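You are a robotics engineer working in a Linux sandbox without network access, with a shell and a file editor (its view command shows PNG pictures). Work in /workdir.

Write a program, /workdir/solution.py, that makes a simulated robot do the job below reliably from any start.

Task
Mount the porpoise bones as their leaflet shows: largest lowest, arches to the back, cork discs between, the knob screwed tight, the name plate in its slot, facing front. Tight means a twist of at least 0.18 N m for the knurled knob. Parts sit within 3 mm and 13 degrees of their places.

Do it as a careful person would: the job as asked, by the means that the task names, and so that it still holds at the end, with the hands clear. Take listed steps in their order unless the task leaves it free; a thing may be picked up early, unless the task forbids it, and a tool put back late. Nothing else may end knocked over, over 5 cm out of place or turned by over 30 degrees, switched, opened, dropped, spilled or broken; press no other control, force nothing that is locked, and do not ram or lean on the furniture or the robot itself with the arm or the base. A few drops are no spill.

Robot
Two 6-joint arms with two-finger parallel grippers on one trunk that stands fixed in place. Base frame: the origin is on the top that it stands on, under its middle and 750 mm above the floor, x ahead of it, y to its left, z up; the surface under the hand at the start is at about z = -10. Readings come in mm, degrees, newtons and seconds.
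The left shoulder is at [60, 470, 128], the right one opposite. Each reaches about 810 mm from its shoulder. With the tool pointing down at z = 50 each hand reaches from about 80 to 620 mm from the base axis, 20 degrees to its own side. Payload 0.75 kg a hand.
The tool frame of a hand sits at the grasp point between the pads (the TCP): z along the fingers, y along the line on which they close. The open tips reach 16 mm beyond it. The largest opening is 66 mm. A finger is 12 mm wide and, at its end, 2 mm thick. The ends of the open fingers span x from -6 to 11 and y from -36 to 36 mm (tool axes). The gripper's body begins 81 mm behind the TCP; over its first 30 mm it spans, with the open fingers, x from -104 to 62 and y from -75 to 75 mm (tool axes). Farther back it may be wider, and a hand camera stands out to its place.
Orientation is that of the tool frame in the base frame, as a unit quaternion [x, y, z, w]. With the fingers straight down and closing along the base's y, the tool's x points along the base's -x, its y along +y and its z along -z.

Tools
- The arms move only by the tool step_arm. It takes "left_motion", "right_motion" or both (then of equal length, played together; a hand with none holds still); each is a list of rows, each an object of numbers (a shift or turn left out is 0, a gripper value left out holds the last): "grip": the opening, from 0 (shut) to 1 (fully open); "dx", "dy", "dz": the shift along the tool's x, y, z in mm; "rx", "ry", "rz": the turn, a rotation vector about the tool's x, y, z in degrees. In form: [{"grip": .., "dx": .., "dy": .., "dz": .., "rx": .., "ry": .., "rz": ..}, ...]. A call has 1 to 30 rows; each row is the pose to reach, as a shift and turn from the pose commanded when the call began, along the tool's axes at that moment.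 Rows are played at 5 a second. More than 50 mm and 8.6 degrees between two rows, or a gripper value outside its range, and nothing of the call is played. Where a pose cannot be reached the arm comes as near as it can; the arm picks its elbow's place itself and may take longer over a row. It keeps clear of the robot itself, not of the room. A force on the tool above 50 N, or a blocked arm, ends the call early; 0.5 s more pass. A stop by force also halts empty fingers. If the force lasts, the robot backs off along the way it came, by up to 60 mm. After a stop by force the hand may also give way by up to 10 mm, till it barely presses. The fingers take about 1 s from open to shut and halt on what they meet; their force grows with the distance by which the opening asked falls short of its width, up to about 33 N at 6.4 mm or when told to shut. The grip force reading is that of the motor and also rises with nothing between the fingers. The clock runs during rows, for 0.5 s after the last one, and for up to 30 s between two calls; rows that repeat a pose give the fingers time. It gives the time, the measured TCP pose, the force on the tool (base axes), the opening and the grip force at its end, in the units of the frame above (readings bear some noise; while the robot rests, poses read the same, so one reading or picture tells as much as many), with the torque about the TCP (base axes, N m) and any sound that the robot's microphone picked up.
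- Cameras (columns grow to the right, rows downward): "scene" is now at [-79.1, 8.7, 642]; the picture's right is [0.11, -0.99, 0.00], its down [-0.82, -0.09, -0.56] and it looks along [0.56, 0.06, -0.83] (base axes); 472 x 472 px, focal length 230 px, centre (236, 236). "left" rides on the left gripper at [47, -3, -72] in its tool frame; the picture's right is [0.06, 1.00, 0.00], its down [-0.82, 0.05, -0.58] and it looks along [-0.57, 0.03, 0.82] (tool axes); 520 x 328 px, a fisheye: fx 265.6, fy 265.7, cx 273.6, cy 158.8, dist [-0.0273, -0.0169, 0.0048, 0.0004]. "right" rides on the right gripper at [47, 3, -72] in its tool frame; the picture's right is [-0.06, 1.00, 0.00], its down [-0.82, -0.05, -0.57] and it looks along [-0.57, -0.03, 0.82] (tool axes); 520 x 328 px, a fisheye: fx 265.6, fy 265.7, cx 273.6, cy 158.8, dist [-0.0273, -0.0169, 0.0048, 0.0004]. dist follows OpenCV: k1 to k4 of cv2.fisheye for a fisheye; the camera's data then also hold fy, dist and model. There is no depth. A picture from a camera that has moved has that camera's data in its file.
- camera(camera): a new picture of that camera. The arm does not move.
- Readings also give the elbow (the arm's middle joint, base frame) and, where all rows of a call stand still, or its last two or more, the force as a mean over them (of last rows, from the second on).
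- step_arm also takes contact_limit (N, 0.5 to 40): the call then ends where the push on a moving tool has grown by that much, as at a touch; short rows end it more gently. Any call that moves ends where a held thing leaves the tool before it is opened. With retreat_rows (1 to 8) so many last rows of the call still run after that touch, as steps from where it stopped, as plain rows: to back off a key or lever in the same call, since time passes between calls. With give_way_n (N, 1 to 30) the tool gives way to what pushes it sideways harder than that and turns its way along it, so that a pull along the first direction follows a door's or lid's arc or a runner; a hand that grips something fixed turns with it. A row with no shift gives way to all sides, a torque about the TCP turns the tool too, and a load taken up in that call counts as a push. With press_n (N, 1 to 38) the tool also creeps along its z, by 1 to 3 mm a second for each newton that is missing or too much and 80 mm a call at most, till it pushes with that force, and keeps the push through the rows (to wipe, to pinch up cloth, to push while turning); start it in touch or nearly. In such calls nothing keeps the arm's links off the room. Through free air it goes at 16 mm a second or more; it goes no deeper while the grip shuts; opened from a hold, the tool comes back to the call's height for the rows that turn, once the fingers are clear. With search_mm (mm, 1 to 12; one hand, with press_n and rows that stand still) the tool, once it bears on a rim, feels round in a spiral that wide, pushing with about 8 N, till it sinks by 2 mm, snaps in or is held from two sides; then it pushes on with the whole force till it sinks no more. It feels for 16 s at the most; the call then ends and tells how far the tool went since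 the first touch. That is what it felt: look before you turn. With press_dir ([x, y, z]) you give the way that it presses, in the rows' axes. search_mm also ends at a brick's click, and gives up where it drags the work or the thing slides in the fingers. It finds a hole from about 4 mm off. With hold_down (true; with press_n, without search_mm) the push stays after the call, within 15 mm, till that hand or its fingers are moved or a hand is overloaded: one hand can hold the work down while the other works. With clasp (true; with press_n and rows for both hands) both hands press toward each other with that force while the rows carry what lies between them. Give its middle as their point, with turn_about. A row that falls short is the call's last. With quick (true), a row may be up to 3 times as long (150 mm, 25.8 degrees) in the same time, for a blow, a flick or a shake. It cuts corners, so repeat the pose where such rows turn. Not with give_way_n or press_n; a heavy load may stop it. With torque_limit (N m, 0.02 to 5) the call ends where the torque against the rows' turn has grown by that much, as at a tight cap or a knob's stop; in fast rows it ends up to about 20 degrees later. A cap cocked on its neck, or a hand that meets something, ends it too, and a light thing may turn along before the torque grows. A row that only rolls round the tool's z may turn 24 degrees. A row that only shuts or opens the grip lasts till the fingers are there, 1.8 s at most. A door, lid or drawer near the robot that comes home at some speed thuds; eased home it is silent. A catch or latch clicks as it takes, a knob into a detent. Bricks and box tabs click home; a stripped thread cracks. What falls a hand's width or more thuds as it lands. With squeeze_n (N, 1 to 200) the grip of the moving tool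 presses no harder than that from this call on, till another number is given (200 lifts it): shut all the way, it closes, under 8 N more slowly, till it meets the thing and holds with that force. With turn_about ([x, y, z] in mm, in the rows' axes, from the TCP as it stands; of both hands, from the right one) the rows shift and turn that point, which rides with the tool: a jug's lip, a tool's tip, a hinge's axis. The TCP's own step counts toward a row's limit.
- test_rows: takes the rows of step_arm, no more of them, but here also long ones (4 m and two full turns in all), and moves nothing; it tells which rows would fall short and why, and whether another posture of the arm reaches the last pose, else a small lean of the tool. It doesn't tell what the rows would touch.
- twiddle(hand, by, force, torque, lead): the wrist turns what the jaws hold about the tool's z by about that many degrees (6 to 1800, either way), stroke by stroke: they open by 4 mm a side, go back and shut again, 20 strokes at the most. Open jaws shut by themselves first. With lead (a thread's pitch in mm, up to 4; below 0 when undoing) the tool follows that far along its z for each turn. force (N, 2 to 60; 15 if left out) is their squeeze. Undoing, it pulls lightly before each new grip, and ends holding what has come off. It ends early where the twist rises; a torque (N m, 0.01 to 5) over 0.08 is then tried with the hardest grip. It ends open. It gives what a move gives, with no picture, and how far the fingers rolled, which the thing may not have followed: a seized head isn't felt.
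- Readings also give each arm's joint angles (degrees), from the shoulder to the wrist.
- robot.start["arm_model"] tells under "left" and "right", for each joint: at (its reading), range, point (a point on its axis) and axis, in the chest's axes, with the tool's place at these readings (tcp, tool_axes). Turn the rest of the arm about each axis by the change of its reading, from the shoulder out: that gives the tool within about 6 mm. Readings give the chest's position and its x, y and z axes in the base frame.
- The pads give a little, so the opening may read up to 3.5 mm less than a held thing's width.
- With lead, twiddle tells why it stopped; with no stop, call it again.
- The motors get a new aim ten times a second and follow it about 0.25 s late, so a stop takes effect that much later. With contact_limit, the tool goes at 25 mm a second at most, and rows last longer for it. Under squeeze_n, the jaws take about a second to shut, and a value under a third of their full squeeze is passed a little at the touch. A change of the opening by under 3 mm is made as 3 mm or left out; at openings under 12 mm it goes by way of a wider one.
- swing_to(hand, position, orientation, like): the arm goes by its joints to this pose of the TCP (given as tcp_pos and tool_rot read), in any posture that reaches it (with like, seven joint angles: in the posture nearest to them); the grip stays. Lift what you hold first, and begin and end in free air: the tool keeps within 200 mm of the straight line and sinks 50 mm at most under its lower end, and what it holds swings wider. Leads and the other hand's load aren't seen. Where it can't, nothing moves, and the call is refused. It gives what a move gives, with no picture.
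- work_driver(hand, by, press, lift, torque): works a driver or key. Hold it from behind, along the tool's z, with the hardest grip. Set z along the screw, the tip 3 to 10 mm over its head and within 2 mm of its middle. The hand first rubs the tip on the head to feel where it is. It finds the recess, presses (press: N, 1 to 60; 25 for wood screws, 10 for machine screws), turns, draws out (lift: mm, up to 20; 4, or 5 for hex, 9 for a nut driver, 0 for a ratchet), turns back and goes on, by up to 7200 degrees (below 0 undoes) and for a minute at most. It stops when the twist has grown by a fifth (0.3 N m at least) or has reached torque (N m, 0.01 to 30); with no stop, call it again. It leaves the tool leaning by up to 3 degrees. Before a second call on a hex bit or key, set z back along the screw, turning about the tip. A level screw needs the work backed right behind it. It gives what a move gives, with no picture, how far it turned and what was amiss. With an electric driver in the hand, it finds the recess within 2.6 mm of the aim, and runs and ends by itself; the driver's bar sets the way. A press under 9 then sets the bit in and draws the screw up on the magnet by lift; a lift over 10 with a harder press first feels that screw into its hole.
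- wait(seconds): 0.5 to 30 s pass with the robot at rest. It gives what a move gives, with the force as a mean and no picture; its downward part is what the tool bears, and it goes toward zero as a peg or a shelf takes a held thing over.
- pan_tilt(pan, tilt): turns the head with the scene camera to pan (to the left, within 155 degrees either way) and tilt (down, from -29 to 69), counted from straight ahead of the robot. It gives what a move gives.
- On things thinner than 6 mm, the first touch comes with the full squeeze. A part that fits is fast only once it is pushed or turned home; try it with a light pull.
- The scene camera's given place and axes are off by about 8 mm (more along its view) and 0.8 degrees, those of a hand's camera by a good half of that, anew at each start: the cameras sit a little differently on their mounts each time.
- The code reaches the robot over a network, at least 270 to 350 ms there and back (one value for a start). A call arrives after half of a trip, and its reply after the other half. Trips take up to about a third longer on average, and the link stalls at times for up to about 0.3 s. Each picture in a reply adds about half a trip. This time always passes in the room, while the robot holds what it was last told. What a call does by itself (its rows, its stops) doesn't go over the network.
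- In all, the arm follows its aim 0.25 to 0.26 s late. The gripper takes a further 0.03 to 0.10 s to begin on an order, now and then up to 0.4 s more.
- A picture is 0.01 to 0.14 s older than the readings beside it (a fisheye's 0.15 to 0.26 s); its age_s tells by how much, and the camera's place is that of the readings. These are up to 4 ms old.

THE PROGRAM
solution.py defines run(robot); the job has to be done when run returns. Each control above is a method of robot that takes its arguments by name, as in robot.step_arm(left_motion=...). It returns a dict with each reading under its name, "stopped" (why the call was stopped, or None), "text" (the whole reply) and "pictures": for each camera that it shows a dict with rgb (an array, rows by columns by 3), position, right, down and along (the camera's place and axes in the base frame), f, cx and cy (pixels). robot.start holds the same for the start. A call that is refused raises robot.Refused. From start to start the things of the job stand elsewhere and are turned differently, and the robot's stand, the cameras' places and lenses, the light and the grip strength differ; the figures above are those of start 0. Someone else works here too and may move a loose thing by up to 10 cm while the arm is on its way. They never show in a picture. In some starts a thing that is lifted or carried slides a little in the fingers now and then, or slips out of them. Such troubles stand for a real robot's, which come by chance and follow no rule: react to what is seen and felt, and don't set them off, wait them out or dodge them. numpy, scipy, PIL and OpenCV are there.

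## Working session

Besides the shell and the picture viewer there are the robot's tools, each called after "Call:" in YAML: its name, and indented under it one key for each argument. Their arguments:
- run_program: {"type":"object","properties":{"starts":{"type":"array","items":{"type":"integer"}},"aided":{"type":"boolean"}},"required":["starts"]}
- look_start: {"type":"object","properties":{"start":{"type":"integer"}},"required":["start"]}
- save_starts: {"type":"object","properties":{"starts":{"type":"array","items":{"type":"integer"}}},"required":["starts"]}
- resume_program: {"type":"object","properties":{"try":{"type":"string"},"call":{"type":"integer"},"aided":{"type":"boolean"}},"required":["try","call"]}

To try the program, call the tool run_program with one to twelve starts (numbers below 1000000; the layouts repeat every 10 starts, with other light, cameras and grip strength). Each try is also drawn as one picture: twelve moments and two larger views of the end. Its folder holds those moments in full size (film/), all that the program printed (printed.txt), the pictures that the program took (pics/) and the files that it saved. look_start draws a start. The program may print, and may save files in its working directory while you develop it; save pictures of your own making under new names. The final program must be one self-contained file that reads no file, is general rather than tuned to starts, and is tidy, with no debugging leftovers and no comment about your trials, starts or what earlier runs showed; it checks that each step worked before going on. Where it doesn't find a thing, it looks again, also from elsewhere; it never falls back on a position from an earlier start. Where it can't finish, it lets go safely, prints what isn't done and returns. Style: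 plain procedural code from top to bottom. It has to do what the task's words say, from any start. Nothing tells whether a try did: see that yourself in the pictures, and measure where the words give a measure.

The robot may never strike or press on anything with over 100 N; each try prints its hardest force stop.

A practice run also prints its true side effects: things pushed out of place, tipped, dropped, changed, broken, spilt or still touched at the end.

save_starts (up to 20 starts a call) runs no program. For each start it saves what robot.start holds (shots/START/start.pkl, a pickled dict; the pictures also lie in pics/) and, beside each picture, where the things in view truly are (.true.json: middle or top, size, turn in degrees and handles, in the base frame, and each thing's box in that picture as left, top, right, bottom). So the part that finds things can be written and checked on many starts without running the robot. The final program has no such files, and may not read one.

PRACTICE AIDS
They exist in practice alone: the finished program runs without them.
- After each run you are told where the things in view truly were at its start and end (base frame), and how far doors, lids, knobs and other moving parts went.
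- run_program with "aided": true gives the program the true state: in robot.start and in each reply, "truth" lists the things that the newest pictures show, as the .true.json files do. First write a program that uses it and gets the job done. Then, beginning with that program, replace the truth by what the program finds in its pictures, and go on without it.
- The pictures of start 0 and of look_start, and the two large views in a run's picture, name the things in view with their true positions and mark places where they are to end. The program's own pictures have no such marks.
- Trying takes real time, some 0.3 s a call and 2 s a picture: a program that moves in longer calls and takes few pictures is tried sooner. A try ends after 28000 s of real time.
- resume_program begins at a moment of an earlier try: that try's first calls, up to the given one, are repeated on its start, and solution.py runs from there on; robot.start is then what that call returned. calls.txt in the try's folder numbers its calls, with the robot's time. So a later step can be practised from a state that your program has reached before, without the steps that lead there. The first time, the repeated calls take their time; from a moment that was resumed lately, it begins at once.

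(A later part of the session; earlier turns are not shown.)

Call:
run_program:
  starts: [40,41,42,43,44,45,46,47,48,49]
  aided: true

```text
start 40: the program ran to its end; ended at 1501 s after 818 calls; force stops 0; side effects: none; picture: runs/019_start40/film.png
truly, at the start (base frame, mm): largest vertebra middle [414.0, -162.0, 8.0], turned -84.0 degrees; cork disc middle [192.0, 98.0, 7.0], turned -88.0 degrees; second largest vertebra middle [395.0, 231.0, 8.0], turned -94.0 degrees; cork disc middle [193.0, 50.0, 7.0], turned -88.0 degrees; third largest vertebra middle [261.0, 284.0, 7.0], turned -144.0 degrees; cork disc middle [195.0, 2.0, 7.0], turned -88.0 degrees; third smallest vertebra middle [293.0, -224.0, 7.0], turned -123.0 degrees; cork disc middle [197.0, -47.0, 7.0], turned -88.0 degrees; second smallest vertebra middle [302.0, -75.0, 6.0], turned -81.0 degrees; cork disc middle [199.0, -95.0, 7.0], turned -88.0 degrees; smallest vertebra middle [325.0, 137.0, 6.0], turned -93.0 degrees; name plate middle [182.0, 205.0, 9.0], turned -88.0 degrees; knurled knob middle [193.0, -164.0, 6.0], turned -33.0 degrees; bone display stand middle [320.0, 31.0, 95.0], turned -88.0 degrees; tail bone project board middle [407.0, 35.0, -3.0], turned -88.0 degrees; tail bone leaflet middle [558.0, 41.0, 122.0], turned -88.0 degrees
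truly, at the end (base frame, mm): largest vertebra middle [351.0, 25.0, 39.0], turned -107.0 degrees; second largest vertebra middle [349.0, 26.0, 68.0], turned -107.0 degrees; third largest vertebra middle [346.0, 26.0, 95.0], turned -108.0 degrees; third smallest vertebra middle [343.0, 27.0, 122.0], turned -109.0 degrees; cork disc middle [329.0, 32.0, 54.0], turned -67.0 degrees; second smallest vertebra middle [340.0, 28.0, 147.0], turned -110.0 degrees; smallest vertebra middle [338.0, 29.0, 172.0], turned -111.0 degrees; name plate middle [281.0, 47.0, 32.0], turned -107.0 degrees; knurled knob middle [329.0, 32.0, 192.0], turned -173.0 degrees
169 cork disc 1: the left arm stopped: out of reach
742 name plate: the right hand did not get to its place
All parts are mounted.

start 41: the program ran to its end; ended at 2564 s after 1536 calls; force stops 0; side effects: none; picture: runs/019_start41/film.png
truly, at the start (base frame, mm): largest vertebra middle [329.0, -262.0, 14.0], turned -90.0 degrees; cork disc middle [133.0, 27.0, 13.0], turned -94.0 degrees; second largest vertebra middle [354.0, 138.0, 13.0], turned -100.0 degrees; cork disc middle [130.0, -22.0, 13.0], turned -94.0 degrees; third largest vertebra middle [239.0, 195.0, 13.0], turned 125.0 degrees; cork disc middle [126.0, -71.0, 13.0], turned -94.0 degrees; third smallest vertebra middle [105.0, -340.0, 9.0], turned 141.0 degrees; cork disc middle [123.0, -121.0, 13.0], turned -94.0 degrees; second smallest vertebra middle [225.0, -161.0, 12.0], turned -87.0 degrees; cork disc middle [119.0, -170.0, 13.0], turned -94.0 degrees; smallest vertebra middle [178.0, 62.0, 11.0], turned 177.0 degrees; name plate middle [136.0, 135.0, 15.0], turned -94.0 degrees; knurled knob middle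 [114.0, -249.0, 12.0], turned -94.0 degrees; tail bone leaflet middle [498.0, -73.0, 132.0], turned -94.0 degrees; bone display stand middle [256.0, -56.0, 102.0], turned -94.0 degrees; tail bone project board middle [344.0, -62.0, 3.0], turned -94.0 degrees
truly, at the end (base frame, mm): largest vertebra middle [283.0, -60.0, 45.0], turned -99.0 degrees; second largest vertebra middle [280.0, -60.0, 74.0], turned -99.0 degrees; third largest vertebra middle [278.0, -58.0, 102.0], turned -95.0 degrees; third smallest vertebra middle [275.0, -59.0, 129.0], turned -99.0 degrees; cork disc middle [260.0, -56.0, 60.0], turned -85.0 degrees; second smallest vertebra middle [271.0, -59.0, 155.0], turned -99.0 degrees; cork disc middle [260.0, -57.0, 89.0], turned -96.0 degrees; smallest vertebra middle [269.0, -58.0, 180.0], turned -100.0 degrees; name plate middle [339.0, 109.0, 15.0], turned -97.0 degrees; knurled knob middle [260.0, -57.0, 201.0], turned 111.0 degrees; bone display stand middle [255.0, -56.0, 102.0], turned -99.0 degrees
737 name plate: the name plate does not go into the slot
894 name plate: the name plate does not go into the slot
1051 name plate: the name plate does not go into the slot
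1208 name plate: the name plate does not go into the slot
1365 name plate: the name plate does not go into the slot
1522 name plate: the name plate does not go into the slot
Not done: name plate

start 42: the program ran to its end; ended at 2305 s after 1460 calls; force stops 0; side effects: none; picture: runs/019_start42/film.png
truly, at the start (base frame, mm): largest vertebra middle [477.0, -180.0, 14.0], turned -88.0 degrees; cork disc middle [265.0, 34.0, 12.0], turned -89.0 degrees; second largest vertebra middle [435.0, 196.0, 13.0], turned 91.0 degrees; cork disc middle [266.0, -14.0, 12.0], turned -89.0 degrees; third largest vertebra middle [325.0, 194.0, 12.0], turned 97.0 degrees; cork disc middle [267.0, -61.0, 12.0], turned -89.0 degrees; third smallest vertebra middle [328.0, -313.0, 12.0], turned 176.0 degrees; cork disc middle [268.0, -109.0, 12.0], turned -89.0 degrees; second smallest vertebra middle [316.0, -180.0, 12.0], turned -109.0 degrees; cork disc middle [270.0, -157.0, 12.0], turned -89.0 degrees; smallest vertebra middle [397.0, 70.0, 11.0], turned -94.0 degrees; name plate middle [258.0, 139.0, 15.0], turned -89.0 degrees; knurled knob middle [243.0, -224.0, 12.0], turned 24.0 degrees; bone display stand middle [391.0, -34.0, 99.0], turned -89.0 degrees; tail bone project board middle [476.0, -32.0, 3.0], turned -89.0 degrees; tail bone leaflet middle [624.0, -28.0, 125.0], turned -89.0 degrees
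truly, at the end (base frame, mm): largest vertebra middle [374.0, -48.0, 44.0], turned 49.0 degrees; second largest vertebra middle [376.0, -49.0, 72.0], turned 46.0 degrees; third largest vertebra middle [378.0, -51.0, 99.0], turned 48.0 degrees; third smallest vertebra middle [380.0, -53.0, 125.0], turned 47.0 degrees; second smallest vertebra middle [382.0, -54.0, 150.0], turned 46.0 degrees; smallest vertebra middle [385.0, -56.0, 175.0], turned 45.0 degrees; name plate middle [258.0, 138.0, 15.0], turned -89.0 degrees; knurled knob middle [390.0, -63.0, 194.0], turned 113.0 degrees
110 bone 1: the bone 1 is not where it was
1258 knob: the knob does not get tight
1280 knob: the left hand did not get to its place
1456 knob: the stand was not found
Not done: knob, name plate

start 43: the program ran to its end; ended at 1517 s after 820 calls; force stops 0; side effects: none; picture: runs/019_start43/film.png
truly, at the start (base frame, mm): largest vertebra middle [363.0, -323.0, 9.0], turned -92.0 degrees; cork disc middle [158.0, 18.0, 10.0], turned -89.0 degrees; second largest vertebra middle [357.0, 141.0, 11.0], turned -95.0 degrees; cork disc middle [159.0, -29.0, 10.0], turned -89.0 degrees; third largest vertebra middle [243.0, 228.0, 7.0], turned 73.0 degrees; cork disc middle [160.0, -75.0, 10.0], turned -89.0 degrees; third smallest vertebra middle [199.0, -330.0, 6.0], turned -5.0 degrees; cork disc middle [161.0, -122.0, 10.0], turned -89.0 degrees; second smallest vertebra middle [328.0, -204.0, 10.0], turned 99.0 degrees; cork disc middle [162.0, -169.0, 10.0], turned -89.0 degrees; smallest vertebra middle [210.0, 113.0, 9.0], turned -105.0 degrees; name plate middle [152.0, 121.0, 13.0], turned -89.0 degrees; knurled knob middle [155.0, -260.0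, 10.0], turned -76.0 degrees; bone display stand middle [281.0, -50.0, 95.0], turned -89.0 degrees; tail bone project board middle [365.0, -48.0, 1.0], turned -89.0 degrees; tail bone leaflet middle [509.0, -44.0, 127.0], turned -89.0 degrees
truly, at the end (base frame, mm): largest vertebra middle [312.0, -74.0, 41.0], turned -108.0 degrees; cork disc middle [291.0, -68.0, 158.0], turned -86.0 degrees; second largest vertebra middle [310.0, -73.0, 69.0], turned -108.0 degrees; cork disc middle [291.0, -67.0, 133.0], turned -86.0 degrees; third largest vertebra middle [307.0, -73.0, 95.0], turned -108.0 degrees; cork disc middle [291.0, -67.0, 108.0], turned -84.0 degrees; third smallest vertebra middle [304.0, -72.0, 121.0], turned -109.0 degrees; cork disc middle [291.0, -67.0, 82.0], turned -84.0 degrees; second smallest vertebra middle [302.0, -71.0, 145.0], turned -110.0 degrees; smallest vertebra middle [299.0, -71.0, 169.0], turned -111.0 degrees; name plate middle [245.0, -52.0, 34.0], turned -108.0 degrees; knurled knob middle [291.0, -67.0, 188.0], turned -124.0 degrees; bone display stand middle [287.0, -66.0, 95.0], turned -108.0 degrees
323 bone 4: the bone 4 is not where it was
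752 name plate: the left hand did not get to its place
All parts are mounted.

start 44: the program ran to its end; ended at 2124 s after 1206 calls; force stops 0; side effects: none; picture: runs/019_start44/film.png
truly, at the start (base frame, mm): largest vertebra middle [462.0, -371.0, 15.0], turned -162.0 degrees; cork disc middle [224.0, 25.0, 14.0], turned -94.0 degrees; second largest vertebra middle [454.0, 142.0, 15.0], turned -100.0 degrees; cork disc middle [220.0, -26.0, 14.0], turned -94.0 degrees; third largest vertebra middle [323.0, 154.0, 14.0], turned -89.0 degrees; cork disc middle [217.0, -77.0, 14.0], turned -94.0 degrees; third smallest vertebra middle [308.0, -343.0, 14.0], turned 92.0 degrees; cork disc middle [213.0, -128.0, 14.0], turned -94.0 degrees; second smallest vertebra middle [405.0, -228.0, 13.0], turned 58.0 degrees; cork disc middle [210.0, -179.0, 14.0], turned -94.0 degrees; smallest vertebra middle [308.0, 56.0, 13.0], turned -100.0 degrees; name plate middle [226.0, 138.0, 17.0], turned -94.0 degrees; knurled knob middle [212.0, -232.0, 13.0], turned 15.0 degrees; bone display stand middle [352.0, -60.0, 108.0], turned -94.0 degrees; tail bone project board middle [444.0, -67.0, 4.0], turned -94.0 degrees
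truly, at the end (base frame, mm): largest vertebra middle [380.0, -71.0, 48.0], turned -107.0 degrees; cork disc middle [356.0, -64.0, 93.0], turned -150.0 degrees; second largest vertebra middle [377.0, -70.0, 78.0], turned -108.0 degrees; cork disc middle [357.0, -64.0, 176.0], turned -64.0 degrees; third largest vertebra middle [374.0, -69.0, 108.0], turned -108.0 degrees; cork disc middle [357.0, -64.0, 122.0], turned -80.0 degrees; third smallest vertebra middle [371.0, -69.0, 136.0], turned -109.0 degrees; cork disc middle [357.0, -64.0, 150.0], turned -93.0 degrees; second smallest vertebra middle [368.0, -68.0, 163.0], turned -110.0 degrees; smallest vertebra middle [365.0, -67.0, 189.0], turned -110.0 degrees; name plate middle [306.0, -46.0, 40.0], turned -109.0 degrees; knurled knob middle [356.0, -64.0, 210.0], turned 14.0 degrees
254 bone 3: the bone 3 is not where it was
356 cork disc 3: the cork disc 3 does not lie on the part below
462 cork disc 4: the cork disc 4 does not lie on the part below
896 name plate: the name plate does not go into the slot
1053 name plate: the name plate does not go into the slot
1088 name plate: the left hand did not get to its place
All parts are mounted.

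start 45: the program ran to its end; ended at 2443 s after 1399 calls; force stops 0; side effects: none; picture: runs/019_start45/film.png
truly, at the start (base frame, mm): largest vertebra middle [371.0, -222.0, 10.0], turned -79.0 degrees; cork disc middle [119.0, 29.0, 9.0], turned -83.0 degrees; second largest vertebra middle [300.0, 135.0, 10.0], turned -94.0 degrees; cork disc middle [125.0, -21.0, 9.0], turned -83.0 degrees; third largest vertebra middle [272.0, 271.0, 5.0], turned -62.0 degrees; cork disc middle [131.0, -71.0, 9.0], turned -83.0 degrees; third smallest vertebra middle [249.0, -280.0, 9.0], turned 126.0 degrees; cork disc middle [137.0, -121.0, 9.0], turned -83.0 degrees; second smallest vertebra middle [248.0, -141.0, 8.0], turned -76.0 degrees; cork disc middle [143.0, -171.0, 9.0], turned -83.0 degrees; smallest vertebra middle [364.0, -56.0, 8.0], turned -170.0 degrees; name plate middle [101.0, 138.0, 11.0], turned -83.0 degrees; knurled knob middle [153.0, -250.0, 8.0], turned -83.0 degrees; bone display stand middle [258.0, -30.0, 101.0], turned -83.0 degrees
truly, at the end (base frame, mm): largest vertebra middle [286.0, -40.0, 42.0], turned -111.0 degrees; cork disc middle [264.0, -30.0, 141.0], turned -151.0 degrees; second largest vertebra middle [283.0, -38.0, 71.0], turned -112.0 degrees; cork disc middle [263.0, -31.0, 167.0], turned -135.0 degrees; third largest vertebra middle [280.0, -37.0, 100.0], turned -113.0 degrees; cork disc middle [263.0, -30.0, 114.0], turned -153.0 degrees; third smallest vertebra middle [278.0, -35.0, 128.0], turned -109.0 degrees; cork disc middle [263.0, -30.0, 86.0], turned -45.0 degrees; second smallest vertebra middle [275.0, -36.0, 154.0], turned -115.0 degrees; smallest vertebra middle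 [272.0, -34.0, 180.0], turned -114.0 degrees; name plate middle [215.0, -12.0, 35.0], turned -110.0 degrees; knurled knob middle [264.0, -31.0, 200.0], turned -52.0 degrees
120 bone 1: the bone 1 is not between the fingers as it should be
122 bone 1: the right arm stopped: stopped in row 1 (right hand): the held thing left the tool; the commanded pose is now the measured one
393 bone 3: the bone 3 does not go over the rod
651 bone 5: the bone 5 does not go over the rod
826 bone 6: the bone 6 does not go over the rod
1124 name plate: the left hand did not get to its place
1239 name plate: the left arm stopped: out of reach
All parts are mounted.

start 46: the program ran to its end; ended at 1651 s after 916 calls; force stops 0; side effects: none; picture: runs/019_start46/film.png
truly, at the start (base frame, mm): largest vertebra middle [403.0, -311.0, 12.0], turned -88.0 degrees; cork disc middle [183.0, -13.0, 11.0], turned -92.0 degrees; second largest vertebra middle [434.0, 168.0, 12.0], turned 1.0 degrees; cork disc middle [181.0, -65.0, 11.0], turned -92.0 degrees; third largest vertebra middle [296.0, 192.0, 11.0], turned -83.0 degrees; cork disc middle [180.0, -118.0, 11.0], turned -92.0 degrees; third smallest vertebra middle [275.0, -354.0, 11.0], turned 24.0 degrees; cork disc middle [178.0, -170.0, 11.0], turned -92.0 degrees; second smallest vertebra middle [289.0, -209.0, 10.0], turned -85.0 degrees; cork disc middle [177.0, -223.0, 11.0], turned -92.0 degrees; smallest vertebra middle [177.0, 184.0, 9.0], turned 32.0 degrees; name plate middle [181.0, 103.0, 14.0], turned -92.0 degrees; knurled knob middle [171.0, -279.0, 10.0], turned 165.0 degrees; bone display stand middle [317.0, -95.0, 107.0], turned -92.0 degrees; tail bone project board middle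 [411.0, -98.0, 1.0], turned -92.0 degrees; tail bone leaflet middle [570.0, -100.0, 122.0], turned -93.0 degrees
truly, at the end (base frame, mm): largest vertebra middle [345.0, -112.0, 46.0], turned -114.0 degrees; cork disc middle [322.0, -103.0, 121.0], turned -153.0 degrees; second largest vertebra middle [342.0, -112.0, 77.0], turned -115.0 degrees; cork disc middle [323.0, -102.0, 92.0], turned -67.0 degrees; third largest vertebra middle [340.0, -111.0, 106.0], turned -116.0 degrees; cork disc middle [322.0, -103.0, 176.0], turned -83.0 degrees; third smallest vertebra middle [336.0, -110.0, 135.0], turned -117.0 degrees; cork disc middle [323.0, -102.0, 149.0], turned -85.0 degrees; second smallest vertebra middle [334.0, -108.0, 163.0], turned -117.0 degrees; cork disc middle [322.0, -102.0, 61.0], turned -88.0 degrees; smallest vertebra middle [331.0, -107.0, 189.0], turned -118.0 degrees; name plate middle [273.0, -80.0, 38.0], turned -114.0 degrees; knurled knob middle [323.0, -102.0, 211.0], turned -41.0 degrees; bone display stand middle [318.0, -100.0, 107.0], turned -114.0 degrees
187 bone 2: the left arm stopped: stopped in row 8 (left hand): the held thing left the tool; the commanded pose is now the measured one
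744 name plate: the left hand did not get to its place
All parts are mounted.

start 47: the program ran to its end; ended at 1857 s after 987 calls; force stops 0; side effects: none; picture: runs/019_start47/film.png
truly, at the start (base frame, mm): largest vertebra middle [346.0, -219.0, 17.0], turned -87.0 degrees; cork disc middle [143.0, 47.0, 15.0], turned -91.0 degrees; second largest vertebra middle [349.0, 165.0, 16.0], turned -97.0 degrees; cork disc middle [142.0, 0.0, 15.0], turned -91.0 degrees; third largest vertebra middle [123.0, 263.0, 12.0], turned 1.0 degrees; cork disc middle [141.0, -47.0, 16.0], turned -91.0 degrees; third smallest vertebra middle [208.0, -287.0, 15.0], turned -128.0 degrees; cork disc middle [141.0, -95.0, 16.0], turned -91.0 degrees; second smallest vertebra middle [241.0, -128.0, 15.0], turned -84.0 degrees; cork disc middle [140.0, -142.0, 16.0], turned -91.0 degrees; smallest vertebra middle [216.0, 109.0, 14.0], turned 19.0 degrees; name plate middle [140.0, 152.0, 18.0], turned -91.0 degrees; knurled knob middle [120.0, -211.0, 15.0], turned -56.0 degrees
truly, at the end (base frame, mm): largest vertebra middle [301.0, -42.0, 47.0], turned -101.0 degrees; second largest vertebra middle [298.0, -41.0, 75.0], turned -101.0 degrees; third largest vertebra middle [295.0, -41.0, 102.0], turned -101.0 degrees; third smallest vertebra middle [293.0, -41.0, 128.0], turned -101.0 degrees; second smallest vertebra middle [290.0, -40.0, 153.0], turned -102.0 degrees; smallest vertebra middle [287.0, -40.0, 177.0], turned -103.0 degrees; name plate middle [140.0, 145.0, 22.0], turned -91.0 degrees; knurled knob middle [279.0, -37.0, 196.0], turned -168.0 degrees
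183 bone 2: the bone 2 is not where it was
343 bone 3: the bone 3 does not go over the rod
587 bone 6: the stand is not where it was
837 name plate: the right arm stopped: stopped in row 8 (right hand): the held thing left the tool; the commanded pose is now the measured one
845 name plate: the left hand did not get to its place
875 name plate: the name plate is not where it was
909 name plate: the name plate is not where it was
946 name plate: the name plate is not where it was
983 name plate: the name plate is not where it was
Not done: name plate

start 48: the program ran to its end; ended at 1446 s after 792 calls; force stops 0; side effects: none; picture: runs/019_start48/film.png
truly, at the start (base frame, mm): largest vertebra middle [417.0, -325.0, 15.0], turned -90.0 degrees; cork disc middle [205.0, -9.0, 14.0], turned -94.0 degrees; second largest vertebra middle [447.0, 111.0, 15.0], turned -100.0 degrees; cork disc middle [201.0, -63.0, 14.0], turned -94.0 degrees; third largest vertebra middle [329.0, 126.0, 14.0], turned -171.0 degrees; cork disc middle [197.0, -116.0, 14.0], turned -94.0 degrees; third smallest vertebra middle [284.0, -379.0, 14.0], turned -107.0 degrees; cork disc middle [193.0, -170.0, 14.0], turned -94.0 degrees; second smallest vertebra middle [305.0, -214.0, 13.0], turned -87.0 degrees; cork disc middle [189.0, -223.0, 14.0], turned -94.0 degrees; smallest vertebra middle [357.0, 17.0, 13.0], turned -99.0 degrees; name plate middle [209.0, 109.0, 17.0], turned -94.0 degrees; knurled knob middle [183.0, -288.0, 13.0], turned 40.0 degrees; bone display stand middle [338.0, -100.0, 112.0], turned -94.0 degrees
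truly, at the end (base frame, mm): largest vertebra middle [369.0, -104.0, 50.0], turned -97.0 degrees; cork disc middle [344.0, -101.0, 184.0], turned -112.0 degrees; second largest vertebra middle [366.0, -102.0, 81.0], turned -94.0 degrees; cork disc middle [344.0, -101.0, 156.0], turned -108.0 degrees; third largest vertebra middle [362.0, -104.0, 112.0], turned -98.0 degrees; cork disc middle [343.0, -102.0, 127.0], turned -140.0 degrees; third smallest vertebra middle [360.0, -103.0, 141.0], turned -98.0 degrees; cork disc middle [343.0, -101.0, 97.0], turned -71.0 degrees; second smallest vertebra middle [356.0, -103.0, 170.0], turned -98.0 degrees; cork disc middle [343.0, -101.0, 66.0], turned -88.0 degrees; smallest vertebra middle [353.0, -103.0, 197.0], turned -99.0 degrees; name plate middle [288.0, -96.0, 42.0], turned -95.0 degrees; knurled knob middle [343.0, -101.0, 219.0], turned -137.0 degrees; bone display stand middle [338.0, -101.0, 112.0], turned -94.0 degrees
725 name plate: the left hand did not get to its place
All parts are mounted.

start 49: the program ran to its end; ended at 1230 s after 689 calls; force stops 0; side effects: none; picture: runs/019_start49/film.png
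truly, at the start (base frame, mm): largest vertebra middle [455.0, -243.0, 10.0], turned -79.0 degrees; cork disc middle [189.0, 26.0, 9.0], turned -83.0 degrees; second largest vertebra middle [403.0, 188.0, 10.0], turned -89.0 degrees; cork disc middle [195.0, -27.0, 9.0], turned -83.0 degrees; third largest vertebra middle [267.0, 176.0, 9.0], turned -78.0 degrees; cork disc middle [201.0, -80.0, 9.0], turned -83.0 degrees; third smallest vertebra middle [344.0, -263.0, 8.0], turned 22.0 degrees; cork disc middle [207.0, -133.0, 9.0], turned -83.0 degrees; second smallest vertebra middle [325.0, -156.0, 8.0], turned -76.0 degrees; cork disc middle [214.0, -186.0, 9.0], turned -83.0 degrees; smallest vertebra middle [333.0, 79.0, 7.0], turned -88.0 degrees; name plate middle [171.0, 142.0, 12.0], turned -83.0 degrees; knurled knob middle [223.0, -271.0, 8.0], turned -83.0 degrees
truly, at the end (base frame, mm): largest vertebra middle [367.0, -36.0, 44.0], turned -85.0 degrees; second largest vertebra middle [364.0, -36.0, 76.0], turned -84.0 degrees; third largest vertebra middle [361.0, -36.0, 106.0], turned -84.0 degrees; third smallest vertebra middle [358.0, -37.0, 135.0], turned -86.0 degrees; second smallest vertebra middle [355.0, -37.0, 164.0], turned -85.0 degrees; smallest vertebra middle [352.0, -38.0, 191.0], turned -85.0 degrees; name plate middle [287.0, -43.0, 36.0], turned -84.0 degrees; knurled knob middle [342.0, -38.0, 213.0], turned 19.0 degrees
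All parts are mounted.
```

```bash
cd /workdir && for s in 40 42 43 48; do echo == $s; grep -n -E "hold|stroke|tight|TROUBLE|stop|started" runs/019_start$s/log.txt | awk '/started/{f=1} f' | cut -c1-190 | head -42; done
```

```text
== 40
260:[527] started -8.24 [-0.1  0.1  0.2  0.1  0.1  0.1]
262:[534] hold [ 1.3  2.5  1.3  0.8  0.3 -0.6] [-0.6, -0.5, 12.0]
264:[538]  stroke [ 1.4  0.4  0.1 -0.4 -0.1  0.5] 0.05 knob(326,31,186 y96 t0) stand(321,31,-4 y-88 t0) leafl(554,40,-4 y-89 t0)
266:[546]  stroke [ 0.9  0.7 -0.2 -0.  -0.2  0.5] -0.02 knob(326,31,186 y-71 t0) stand(321,31,-4 y-87 t0) leafl(551,39,-4 y-90 t0)
268:[553]  stroke [ 1.6  0.7  0.1 -0.2 -0.   0.4] -0.06 knob(326,31,185 y118 t0) stand(321,31,-4 y-87 t0) leafl(548,38,-4 y-90 t0)
270:[559]  stroke [ 0.8  0.7 -0.3 -0.2  0.   0.6] -0.03 knob(326,31,185 y-54 t0) stand(321,31,-4 y-87 t0) leafl(546,38,-4 y-91 t0)
272:[565]  stroke [ 1.   2.  -0.9  0.1  0.1  0.3] -0.01 knob(326,31,184 y141 t0) stand(321,31,-4 y-87 t0) leafl(544,37,-4 y-92 t0)
274:[571]  stroke [ 1.5  1.1 -0.6 -0.1  0.   0.5] 0.00 knob(326,31,184 y-29 t0) stand(321,31,-4 y-87 t0) leafl(542,37,-4 y-92 t0)
276:[579]  stroke [ 1.4  0.8 -1.7  0.2  0.1  0.2] -0.01 knob(326,31,184 y162 t0) stand(321,31,-4 y-87 t0) leafl(541,36,-4 y-93 t0)
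278:[584]  stroke [ 1.4  0.9 -0.1  0.2 -0.1  0.3] -0.02 knob(326,31,183 y-9 t0) stand(321,31,-4 y-87 t0) leafl(539,36,-4 y-93 t0)
280:[591]  stroke [ 2.8  2.   0.1 -0.2 -0.3  0.4] -0.01 knob(326,32,183 y177 t0) stand(321,31,-4 y-87 t0) leafl(538,35,-4 y-93 t0)
282:[596]  stroke [ 2.   1.1 -1.2 -0.  -0.2  0.2] -0.03 knob(326,32,183 y9 t0) stand(321,31,-4 y-87 t0) leafl(537,35,-4 y-94 t0)
284:[601]  stroke [ 2.5  1.4 -1.3  0.  -0.1  0.3] -0.02 knob(326,32,182 y-159 t0) stand(322,31,-4 y-87 t0) leafl(536,35,-4 y-94 t0)
286:[609]  stroke [ 2.6  1.  -1.1  0.2  0.1  0.5] -0.04 knob(326,32,182 y29 t0) stand(322,31,-4 y-87 t0) leafl(535,34,-4 y-94 t0)
288:[614] stop left stopped in row 18 (left hand): the torque grew by the amount asked; the commanded pose is now the measured one [0.01, -0.08, -0.13] [0.3, 0.8, 3.5]
289:[615]  stroke [ 1.2  1.3  0.   1.   0.  60.6] -0.05 knob(326,32,182 y-77 t0) stand(322,31,-4 y-87 t0) leafl(534,34,-4 y-94 t0)
291:[623]  tight 25 [-0.4  0.3 -0.9 -0.   0.3  0.4] 0.17 knob(326,32,182 y-80 t0) stand(322,31,-4 y-87 t0)
292:[625]  tight 22 [-0.2  0.3 -0.8 -0.1  0.3  0.3] 0.13 knob(326,32,182 y-83 t0) stand(322,31,-4 y-87 t0)
293:[627]  tight 19 [ 0.   0.5 -0.6 -0.1  0.2  0.3] 0.14 knob(327,32,182 y-86 t0) stand(322,32,-4 y-88 t0)
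294:[629]  tight 16 [ 0.9  0.  -0.5 -0.3  0.1  0.6] 0.25 knob(327,31,182 y-88 t0) stand(322,31,-4 y-89 t0)
295:[631]  tight 13 [ 0.9  0.1 -0.5 -0.1  0.3  0.4] 0.14 knob(327,31,182 y-91 t0) stand(322,31,-4 y-89 t0)
296:[633]  tight 10 [ 0.7  0.  -0.5 -0.3  0.1  0.4] 0.22 knob(327,31,182 y-94 t0) stand(322,31,-4 y-89 t0)
297:[635]  tight 7 [-2.5 -1.2 -0.3 -0.2  0.2  0.1] 0.15 knob(324,30,182 y-97 t0) stand(319,30,-4 y-92 t0)
298:[637]  tight 4 [-3.3 -1.6 -0.6 -0.1  0.4 -0.1] 0.15 knob(322,29,182 y-101 t0) stand(318,30,-4 y-95 t0)
299:[639]  tight 1 [-2.4 -0.8 -0.6 -0.2  0.3  0.2] 0.19 knob(324,30,182 y-103 t0) stand(319,31,-4 y-96 t0)
300:[641]  tight -2 [-1.2 -0.2 -0.6  0.   0.3  0.4] 0.05 knob(325,31,182 y-106 t0) stand(320,32,-4 y-98 t0)
301:[643]  tight -5 [-0.9 -1.  -0.4 -0.3  0.1  0.6] 0.24 knob(325,30,182 y-109 t0) stand(321,30,-4 y-101 t0)
302:[645]  tight -8 [-0.5 -1.3 -0.5  0.1  0.3  0.4] 0.21 knob(325,29,182 y-112 t0) stand(321,30,-4 y-101 t0)
303:[647]  tight -11 [-0.6 -1.2 -0.5 -0.1  0.2 -0.2] 0.02 knob(325,30,182 y-116 t0) stand(321,30,-4 y-101 t0)
304:[649]  tight -14 [-0.7 -0.5 -0.3 -0.1  0.2  0.4] 0.12 knob(325,31,182 y-118 t0) stand(321,31,-4 y-101 t0)
305:[651]  tight -17 [-0.3 -1.2 -0.9  0.   0.1  0.5] 0.12 knob(325,30,182 y-121 t0) stand(321,31,-4 y-101 t0)
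307:[658] stop left stopped in row 2 (left hand): the torque grew by the amount asked; the commanded pose is now the measured one [-0.01, -0.05, -0.22] [-0.3, 3.1, 0.6]
308:[659]  stroke [ -0.1  -0.1   0.7   0.6   0.4 168.7] 0.08 knob(325,30,182 y-120 t0) stand(321,31,-4 y-100 t0) leafl(534,34,-4 y-94 t0)
310:[667]  tight 25 [-1.4  0.8 -0.4  0.1  0.4  0.7] 0.32 knob(325,31,182 y-123 t0) stand(321,31,-4 y-101 t0)
311:[669]  tight 22 [ 0.7  1.2 -0.4  0.2  0.3  0.7] 0.25 knob(327,31,182 y-126 t0) stand(323,32,-4 y-103 t0)
312:[671]  tight 19 [ 1.8  1.8 -0.6  0.1  0.3  0.9] 0.31 knob(328,32,182 y-128 t0) stand(323,33,-4 y-104 t0)
313:[673]  tight 16 [ 2.   1.7 -0.7  0.1  0.2  0.9] 0.29 knob(328,31,182 y-131 t0) stand(324,32,-4 y-104 t0)
314:[675]  tight 13 [ 2.1  1.8 -0.7 -0.2  0.2  0.7] 0.26 knob(328,31,182 y-133 t0) stand(324,32,-4 y-104 t0)
315:[677]  tight 10 [ 2.   1.1 -0.6  0.   0.1  0.6] 0.16 knob(328,31,182 y-136 t0) stand(324,32,-4 y-105 t0)
316:[679]  tight 7 [ 2.4  0.9 -0.7 -0.1 -0.2  0.7] 0.18 knob(328,30,182 y-139 t0) stand(324,32,-4 y-105 t0)
317:[681]  tight 4 [ 1.7  1.4 -0.3  0.   0.   0.6] 0.11 knob(328,31,182 y-141 t0) stand(323,32,-4 y-106 t0)
318:[683]  tight 1 [ 1.6  1.2 -0.5  0.1 -0.1  0.5] 0.12 knob(328,30,182 y-144 t0) stand(323,32,-4 y-106 t0)
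== 42
283:[568] started -8.36 [ 0.2  0.1 -0.8  0.  -0.3  0.2]
285:[575] hold [ 2.  -1.7  0.5 -0.5  0.1  0.5] [-0.6, 0.7, 11.7]
287:[586]  stroke [-0.9  0.2 -8.2 -1.1  0.7  0.1] 0.08 knob(396,-36,188 y-177 t0) stand(391,-36,1 y-90 t0) leafl(614,-25,1 y-91 t0)
289:[592]  stroke [-0.7  0.3  6.4  0.6 -0.5  0.2] 0.04 knob(396,-36,188 y63 t0) stand(391,-36,1 y-90 t0) leafl(607,-24,1 y-92 t0)
291:[599]  stroke [ 0.7 -1.2  0.6 -0.4  0.2 -0. ] 0.05 knob(397,-38,188 y-57 t0) stand(393,-38,1 y-92 t0) leafl(602,-23,1 y-93 t0)
293:[607]  stroke [-1.  -0.6  2.8  0.2 -0.1  0.3] 0.07 knob(398,-38,188 y-178 t0) stand(393,-38,1 y-92 t0) leafl(597,-22,1 y-94 t0)
295:[619]  stroke [ 3.5 -2.1 -6.5 -0.8  0.4 -0.7] 0.05 knob(399,-40,187 y61 t0) stand(394,-40,1 y-93 t0) leafl(593,-22,1 y-95 t0)
297:[626]  stroke [ 1.4 -1.1  3.2  0.5 -0.6 -0.3] 0.08 knob(399,-40,187 y-58 t0) stand(394,-40,1 y-93 t0) leafl(590,-21,1 y-96 t0)
299:[638]  stroke [-0.7  0.4  0.8 -0.2 -0.1  0.1] 0.09 knob(399,-40,187 y-178 t0) stand(394,-40,1 y-93 t0) leafl(586,-21,1 y-96 t0)
301:[644]  stroke [ 0.9 -0.4 -1.7 -0.  -0.3  0.2] 0.06 knob(399,-41,187 y62 t0) stand(395,-41,1 y-94 t0) leafl(584,-21,1 y-97 t0)
303:[649]  stroke [ 0.6  0.3 -1.   0.   0.   0.1] 0.05 knob(399,-41,186 y-58 t0) stand(395,-41,1 y-94 t0) leafl(583,-21,1 y-97 t0)
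305:[654]  stroke [ 0.1  1.  -1.  -0.2 -0.1  0.1] 0.03 knob(399,-42,186 y-178 t0) stand(395,-41,1 y-94 t0) leafl(582,-21,1 y-97 t0)
307:[659]  stroke [-0.2  0.9 -1.8  0.  -0.1  0.2] 0.05 knob(399,-42,186 y62 t0) stand(395,-41,1 y-94 t0) leafl(580,-21,1 y-98 t0)
309:[664]  stroke [-0.2  0.8 -1.2 -0.  -0.3  0.2] 0.02 knob(399,-42,186 y-58 t0) stand(395,-42,1 y-95 t0) leafl(579,-21,1 y-98 t0)
311:[672]  stroke [ 2.1 -0.8 -1.7 -0.1  0.   0.1] 0.01 knob(400,-43,185 y-178 t0) stand(395,-43,1 y-96 t0) leafl(578,-21,1 y-98 t0)
313:[681]  stroke [-1.2  0.7 -0.5 -0.3 -0.1  0.2] 0.05 knob(400,-44,185 y62 t0) stand(396,-44,1 y-96 t0) leafl(576,-21,1 y-99 t0)
315:[686]  stroke [ 1.2 -1.2 -1.7 -0.4 -0.1 -0.2] 0.05 knob(401,-46,185 y-59 t0) stand(396,-45,1 y-98 t0) leafl(576,-21,1 y-99 t0)
317:[692]  stroke [ 0.5 -0.1 -1.8 -0.3 -0.1 -0.1] 0.03 knob(401,-46,185 y-179 t0) stand(396,-46,1 y-98 t0) leafl(575,-22,1 y-99 t0)
319:[697]  stroke [-0.4  0.5 -0.8 -0.2 -0.1  0.3] 0.02 knob(401,-47,184 y62 t0) stand(397,-46,1 y-99 t0) leafl(574,-22,1 y-99 t0)
321:[702] stop right stopped in row 10 (right hand): the torque grew by the amount asked; the commanded pose is now the measured one [0.0, 0.05, 0.0] [-0.8, -0.3, -0.5]
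322:[703]  stroke [ 0.4  1.2 -2.4 -0.2  0.  78. ] 0.05 knob(402,-48,184 y22 t0) stand(397,-47,1 y-99 t0) leafl(573,-22,1 y-99 t0)
324:[712]  tight 25 [ 0.8  0.2 -3.8 -0.3  0.1  0.5] 0.09 knob(402,-48,184 y21 t0) stand(397,-47,1 y-99 t0)
325:[714]  tight 22 [ 0.8 -0.1 -3.9 -0.3  0.1  0.3] 0.11 knob(402,-48,184 y21 t0) stand(397,-47,1 y-99 t0)
326:[716]  tight 19 [ 0.9  0.  -3.9 -0.4 -0.   0.4] 0.07 knob(402,-48,184 y21 t0) stand(397,-47,1 y-100 t0)
327:[718]  tight 16 [ 1.2 -0.4 -4.  -0.4  0.1  0.1] 0.05 knob(402,-49,184 y20 t0) stand(398,-48,1 y-100 t0)
329:[724] stop right stopped in row 7 (right hand): the torque grew by the amount asked; the commanded pose is now the measured one [0.05, -0.03, -0.03] [-1.4, -0.9, -0.2]
330:[725]  stroke [ -0.4   0.8  -0.1  -0.5   0.1 105.7] 0.02 knob(402,-49,184 y17 t0) stand(398,-49,1 y-101 t0) leafl(573,-22,1 y-99 t0)
332:[732]  tight 25 [ 0.3 -0.5 -0.8 -0.3 -0.   0.5] 0.17 knob(402,-50,184 y15 t0) stand(398,-49,1 y-101 t0)
333:[734]  tight 22 [ 0.4 -0.6 -0.7 -0.1 -0.2  0.2] 0.09 knob(402,-50,184 y14 t0) stand(398,-49,1 y-101 t0)
334:[736]  tight 19 [ 0.2 -0.3 -0.8 -0.2 -0.2  0.5] 0.16 knob(402,-50,184 y13 t0) stand(398,-49,1 y-103 t0)
335:[738]  tight 16 [ 0.5 -0.1 -0.9 -0.3 -0.1  0.3] 0.12 knob(402,-50,184 y12 t0) stand(398,-49,1 y-103 t0)
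336:[740]  tight 13 [ 0.6  0.1 -1.1 -0.1  0.   0.4] 0.05 knob(402,-50,184 y12 t0) stand(398,-49,1 y-103 t0)
337:[742]  tight 10 [ 0.8  0.2 -1.1 -0.1  0.1  0.3] 0.13 knob(402,-50,184 y13 t0) stand(398,-49,1 y-103 t0)
338:[744]  tight 7 [ 0.8  0.2 -1.1 -0.3 -0.1  0.2] 0.16 knob(402,-50,184 y12 t0) stand(398,-49,1 y-103 t0)
339:[746]  tight 4 [ 0.9 -0.2 -1.1 -0.3 -0.3 -0. ] 0.08 knob(402,-51,184 y9 t0) stand(398,-50,1 y-103 t0)
340:[748]  tight 1 [ 1.1 -1.1 -1.1 -0.5 -0.1  0.2] 0.18 knob(402,-52,184 y7 t0) stand(398,-51,1 y-105 t0)
341:[750]  tight -2 [ 1.2 -1.2 -1.2 -0.2  0.   0.5] 0.21 knob(402,-52,184 y5 t0) stand(398,-51,1 y-105 t0)
342:[752]  tight -5 [ 0.5 -0.8 -1.1 -0.2  0.1  0.3] 0.20 knob(402,-51,184 y2 t0) stand(397,-50,1 y-108 t0)
343:[754]  tight -8 [-0.7 -0.6 -1.  -0.5  0.2  0.4] 0.19 knob(400,-51,184 y-1 t0) stand(396,-49,1 y-110 t0)
344:[756]  tight -11 [-0.8 -0.3 -1.1 -0.5 -0.   0.6] 0.24 knob(400,-51,184 y-3 t0) stand(396,-49,1 y-110 t0)
345:[758]  tight -14 [-1.  -0.  -1.1 -0.6 -0.1  0.4] 0.23 knob(400,-50,184 y-6 t0) stand(395,-49,1 y-111 t0)
346:[760]  tight -17 [-1.  -0.  -1.  -0.4 -0.   0.4] 0.20 knob(400,-50,184 y-8 t0) stand(395,-49,1 y-112 t0)
== 43
262:[527] started -9.11 [ 1.3 -0.9 -0.2  0.  -0.1 -0.1]
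264:[533] hold [ 1.4 -1.3  1.5 -0.7 -0.   0.1] [-1.4, 4.6, 14.3]
266:[538]  stroke [ 1.6 -0.9 -0.8 -0.1 -0.1 -0.1] 0.03 knob(286,-51,182 y36 t0) stand(282,-51,0 y-90 t0) leafl(491,-37,0 y-92 t0)
268:[545]  stroke [ 2.6 -1.2 -0.7  0.4 -0.4 -0. ] 0.05 knob(287,-52,182 y-129 t0) stand(282,-52,0 y-90 t0) leafl(479,-33,0 y-94 t0)
270:[550]  stroke [ 1.  -0.5  0.4  0.4 -0.4 -0.2] 0.02 knob(287,-53,182 y61 t0) stand(283,-53,0 y-91 t0) leafl(474,-31,0 y-95 t0)
272:[555]  stroke [ 1.9 -1.8 -0.1  0.1 -0.2 -0.3] 0.05 knob(288,-55,181 y-105 t0) stand(284,-55,0 y-93 t0) leafl(469,-30,0 y-96 t0)
274:[561]  stroke [ 0.3 -0.1 -0.6  0.1 -0.1  0.1] 0.03 knob(289,-56,181 y82 t0) stand(284,-56,0 y-94 t0) leafl(465,-29,0 y-96 t0)
276:[566]  stroke [ 0.4  0.  -0.4  0.3 -0.2  0.1] 0.03 knob(290,-57,181 y-88 t0) stand(285,-56,0 y-95 t0) leafl(461,-29,0 y-97 t0)
278:[571]  stroke [ 1.9 -1.6 -0.2  0.2 -0.1 -0.1] 0.01 knob(291,-59,180 y110 t0) stand(286,-58,0 y-96 t0) leafl(458,-28,0 y-98 t0)
281:[581]  stroke [ 0.3  0.1 -2.   0.1  0.   0.1] 0.04 knob(291,-60,180 y-66 t0) stand(287,-60,0 y-98 t0) leafl(455,-28,0 y-98 t0)
283:[588]  stroke [ 0.4 -0.2 -0.1  0.3  0.   0.4] 0.03 knob(292,-61,180 y125 t0) stand(287,-60,0 y-98 t0) leafl(453,-27,0 y-99 t0)
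285:[594]  stroke [ 1.7 -1.5 -0.5  0.1 -0.2 -0.1] 0.04 knob(292,-63,179 y-40 t0) stand(288,-62,0 y-100 t0) leafl(451,-27,0 y-99 t0)
287:[600]  stroke [ 1.8 -1.5 -0.  -0.1 -0.1 -0. ] 0.07 knob(293,-65,179 y151 t0) stand(289,-64,0 y-101 t0) leafl(449,-27,0 y-100 t0)
289:[605]  stroke [ 1.2 -0.2 -0.9  0.3 -0.1  0.3] 0.01 knob(293,-65,179 y-10 t0) stand(289,-64,0 y-101 t0) leafl(450,-27,0 y-100 t0)
291:[611] stop right stopped in row 13 (right hand): the torque grew by the amount asked; the commanded pose is now the measured one [-0.06, -0.11, -0.15] [-0.3, 0.8, -0.7]
292:[612]  stroke [-0.2  4.9 -1.   0.1 -0.1 93.2] 0.02 knob(294,-66,179 y-82 t0) stand(289,-65,0 y-102 t0) leafl(452,-28,0 y-100 t0)
294:[619]  tight 25 [ 0.7  0.2  0.2  0.1 -0.3  0.3] 0.16 knob(294,-67,179 y-85 t0) stand(289,-66,0 y-102 t0)
295:[621]  tight 22 [ 0.7  0.3  0.1 -0.  -0.3  0.5] 0.17 knob(294,-67,179 y-87 t0) stand(289,-66,0 y-103 t0)
296:[623]  tight 19 [ 0.8  0.1  0.1  0.1 -0.   0.6] 0.18 knob(294,-67,179 y-89 t0) stand(289,-66,0 y-103 t0)
297:[625]  tight 16 [ 0.7 -1.1  0.3 -0.2 -0.2  0. ] 0.12 knob(293,-68,179 y-92 t0) stand(289,-67,0 y-104 t0)
298:[627]  tight 13 [-0.6  0.8  0.   0.  -0.   0.6] 0.12 knob(292,-66,179 y-95 t0) stand(288,-64,0 y-106 t0)
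299:[629]  tight 10 [-0.7  1.  -0.1  0.1 -0.1  0.5] 0.23 knob(292,-66,178 y-98 t0) stand(287,-64,0 y-106 t0)
300:[631]  tight 7 [-0.7  1.1 -0.   0.2 -0.1  0.6] 0.20 knob(292,-66,178 y-100 t0) stand(287,-64,0 y-106 t0)
301:[633]  tight 4 [-0.8  1.  -0.1  0.  -0.   0.8] 0.26 knob(292,-66,178 y-103 t0) stand(287,-64,0 y-106 t0)
302:[635]  tight 1 [-0.7  1.1 -0.1  0.1 -0.1  0.7] 0.21 knob(292,-66,178 y-106 t0) stand(287,-64,0 y-106 t0)
303:[637]  tight -2 [-0.5  0.8  0.1  0.  -0.1  0.4] 0.22 knob(292,-66,178 y-109 t0) stand(288,-65,0 y-107 t0)
304:[639]  tight -5 [-0.5  0.8 -0.1  0.1 -0.   0.9] 0.28 knob(292,-66,178 y-111 t0) stand(288,-65,0 y-107 t0)
305:[641]  tight -8 [-0.4  0.8 -0.1  0.1 -0.1  0.7] 0.31 knob(292,-66,178 y-114 t0) stand(288,-65,0 y-107 t0)
306:[643]  tight -11 [-0.7  0.4 -0.  -0.1 -0.   0.7] 0.29 knob(292,-67,178 y-117 t0) stand(287,-65,0 y-108 t0)
307:[645]  tight -14 [-0.6  0.5 -0.   0.1 -0.1  0.8] 0.33 knob(292,-66,178 y-119 t0) stand(287,-65,0 y-108 t0)
308:[647]  tight -17 [-0.6  0.5 -0.1 -0.1 -0.   0.7] 0.31 knob(292,-66,178 y-122 t0) stand(287,-65,0 y-108 t0)
309:[649]  tight -20 [-0.8  0.5 -0.   0.  -0.1  0.9] 0.35 knob(292,-67,178 y-124 t0) stand(287,-65,0 y-109 t0)
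310:[650] checkpoint knob tight
314:[752] TROUBLE the left hand did not get to its place
== 48
267:[514] started -9.38 [ 0.5 -1.3 -0.2  0.1 -0.1  0.2]
269:[522] hold [ 2.1 -1.8  0.9 -0.7 -0.3  0.4] [-0.3, 1.8, 12.1]
271:[529]  stroke [ 0.4  0.2  1.1  0.5 -0.3 -0.1] -0.00 knob(344,-100,214 y150 t0) stand(339,-100,2 y-94 t0) leafl(603,-120,2 y-94 t0)
273:[536]  stroke [ 0.4  0.5  1.4  0.2 -0.3 -0. ] 0.07 knob(344,-100,213 y-18 t0) stand(339,-100,2 y-94 t0) leafl(603,-120,2 y-94 t0)
275:[544]  stroke [ 0.4  0.5  0.3  0.2 -0.2  0.2] 0.05 knob(344,-100,213 y171 t0) stand(339,-100,2 y-94 t0) leafl(603,-120,2 y-94 t0)
277:[549]  stroke [-0.5  1.2  0.3  0.4 -0.3  0.2] 0.05 knob(344,-101,212 y12 t0) stand(339,-100,2 y-94 t0) leafl(603,-120,2 y-94 t0)
279:[558]  stroke [-0.7  1.  -0.6  0.1 -0.3  0.3] 0.02 knob(344,-101,212 y-159 t0) stand(339,-100,2 y-94 t0) leafl(603,-120,2 y-94 t0)
281:[564]  stroke [ 0.1  0.4 -0.2  0.2 -0.5  0.4] 0.04 knob(344,-101,212 y34 t0) stand(339,-100,2 y-94 t0) leafl(603,-120,2 y-94 t0)
283:[569]  stroke [-0.   0.5  0.6  0.1 -0.3  0.2] 0.02 knob(344,-101,211 y-137 t0) stand(338,-100,2 y-94 t0) leafl(603,-120,2 y-94 t0)
285:[575]  stroke [ 0.9  0.2 -1.3 -0.2 -0.1  0. ] 0.07 knob(344,-101,211 y53 t0) stand(339,-100,2 y-94 t0) leafl(603,-120,2 y-94 t0)
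287:[581]  stroke [ 0.6  0.2 -1.2  0.1 -0.3  0.2] 0.03 knob(344,-101,210 y-107 t0) stand(338,-100,2 y-94 t0) leafl(603,-120,2 y-94 t0)
289:[586]  stroke [-0.8  1.5 -0.2  0.1 -0.2  0.3] 0.05 knob(344,-101,210 y83 t0) stand(338,-100,2 y-94 t0) leafl(603,-120,2 y-94 t0)
291:[593]  stroke [ 0.6  0.2  2.7  0.6 -0.4  0. ] 0.03 knob(344,-101,210 y-78 t0) stand(338,-100,2 y-94 t0) leafl(603,-120,2 y-94 t0)
293:[599]  stroke [-0.   1.  -0.1  0.2 -0.3  0.4] 0.03 knob(344,-101,209 y113 t0) stand(338,-100,2 y-94 t0) leafl(603,-120,2 y-94 t0)
295:[605]  stroke [ 0.8  0.4 -0.3  0.2 -0.2 -0.1] 0.03 knob(344,-101,209 y-48 t0) stand(338,-100,2 y-94 t0) leafl(603,-120,2 y-94 t0)
297:[611]  stroke [ 0.1  0.8 -0.7  0.1 -0.1  0.1] 0.05 knob(344,-101,209 y141 t0) stand(338,-100,2 y-94 t0) leafl(603,-120,2 y-94 t0)
299:[618]  stroke [ 1.4 -0.8 -0.9  0.2 -0.1 -0.1] 0.12 knob(344,-101,208 y-17 t0) stand(338,-101,2 y-94 t0) leafl(603,-120,2 y-94 t0)
301:[627]  tight 25 [ 0.8  0.6 -0.6  0.2 -0.2  0.3] 0.09 knob(344,-101,208 y-20 t0) stand(338,-101,2 y-94 t0)
302:[629]  tight 22 [ 0.8  0.6 -0.5  0.2 -0.2  0.2] 0.16 knob(344,-101,208 y-24 t0) stand(338,-101,2 y-94 t0)
303:[631]  tight 19 [ 0.8  0.3 -0.5  0.2 -0.   0.1] 0.13 knob(344,-101,208 y-27 t0) stand(338,-101,2 y-94 t0)
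304:[633]  tight 16 [ 0.8  0.4 -0.4  0.2 -0.2  0.4] 0.10 knob(344,-101,208 y-29 t0) stand(338,-101,2 y-94 t0)
305:[635]  tight 13 [ 0.8  0.4 -0.4 -0.1 -0.   0.4] 0.13 knob(344,-101,208 y-33 t0) stand(338,-101,2 y-94 t0)
306:[637]  tight 10 [ 0.8  0.4 -0.4 -0.   0.1  0.3] 0.10 knob(344,-101,208 y-36 t0) stand(338,-101,2 y-94 t0)
307:[639]  tight 7 [ 0.6  0.3 -0.5  0.1 -0.3  0.4] 0.17 knob(344,-101,208 y-39 t0) stand(338,-101,2 y-94 t0)
308:[641]  tight 4 [ 0.9  0.5 -0.5 -0.1  0.   0.3] 0.15 knob(344,-101,208 y-42 t0) stand(338,-101,2 y-94 t0)
309:[643]  tight 1 [ 0.8  0.4 -0.5  0.3 -0.1  0.2] 0.18 knob(344,-101,208 y-45 t0) stand(338,-101,2 y-94 t0)
310:[645]  tight -2 [ 0.8  0.5 -0.4  0.1 -0.   0.4] 0.17 knob(344,-101,208 y-48 t0) stand(338,-101,2 y-94 t0)
311:[647]  tight -5 [ 0.7  0.5 -0.5 -0.  -0.2  0.3] 0.18 knob(344,-101,208 y-51 t0) stand(338,-101,2 y-94 t0)
312:[649]  tight -8 [ 0.7  0.5 -0.4  0.1 -0.1  0.4] 0.14 knob(344,-101,208 y-54 t0) stand(338,-101,2 y-94 t0)
313:[651]  tight -11 [ 0.6  0.4 -0.5  0.1  0.1  0.4] 0.16 knob(344,-101,208 y-57 t0) stand(338,-101,2 y-94 t0)
314:[653]  tight -14 [ 0.6  0.4 -0.5  0.1 -0.   0.5] 0.16 knob(344,-101,208 y-60 t0) stand(338,-101,2 y-94 t0)
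315:[655]  tight -17 [ 0.5  0.4 -0.5  0.1 -0.3  0.5] 0.20 knob(344,-101,208 y-63 t0) stand(338,-101,2 y-94 t0)
316:[657]  tight -20 [ 0.6  0.4 -0.4 -0.1  0.1  0.2] 0.19 knob(344,-101,208 y-66 t0) stand(338,-101,2 y-94 t0)
317:[659]  tight -23 [ 0.6  0.4 -0.5 -0.  -0.2  0.6] 0.21 knob(344,-101,208 y-69 t0) stand(338,-101,2 y-94 t0)
318:[661]  tight -26 [ 0.7  0.7 -0.3  0.2  0.   0.4] 0.19 knob(344,-101,208 y-72 t0) stand(338,-101,2 y-94 t0)
319:[663]  tight -29 [ 0.6  0.7 -0.3  0.2  0.   0.3] 0.21 knob(344,-101,208 y-75 t0) stand(338,-101,2 y-94 t0)
321:[669] stop right stopped in row 6 (right hand): the torque grew by the amount asked; the commanded pose is now the measured one [0.0, -0.01, -0.15] [-0.3, 0.6, 1.1]
322:[670]  stroke [ -4.8   7.9   0.7   0.4  -0.6 149.1] 0.05 knob(344,-101,208 y-80 t0) stand(338,-101,2 y-94 t0) leafl(603,-121,2 y-94 t0)
324:[680]  tight 25 [ 0.5  0.   2.4  0.5 -0.4  0.2] 0.23 knob(344,-101,208 y-83 t0) stand(338,-101,2 y-94 t0)
325:[682]  tight 22 [ 0.6  0.1  2.4  0.  -0.2  0.3] 0.19 knob(344,-101,208 y-86 t0) stand(338,-101,2 y-94 t0)
326:[684]  tight 19 [ 0.4  0.   2.4  0.6 -0.6  0.3] 0.18 knob(344,-101,208 y-89 t0) stand(338,-101,2 y-94 t0)
327:[686]  tight 16 [ 0.4  0.   2.4  0.2 -0.2  0.4] 0.25 knob(344,-101,208 y-92 t0) stand(338,-101,2 y-94 t0)
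```

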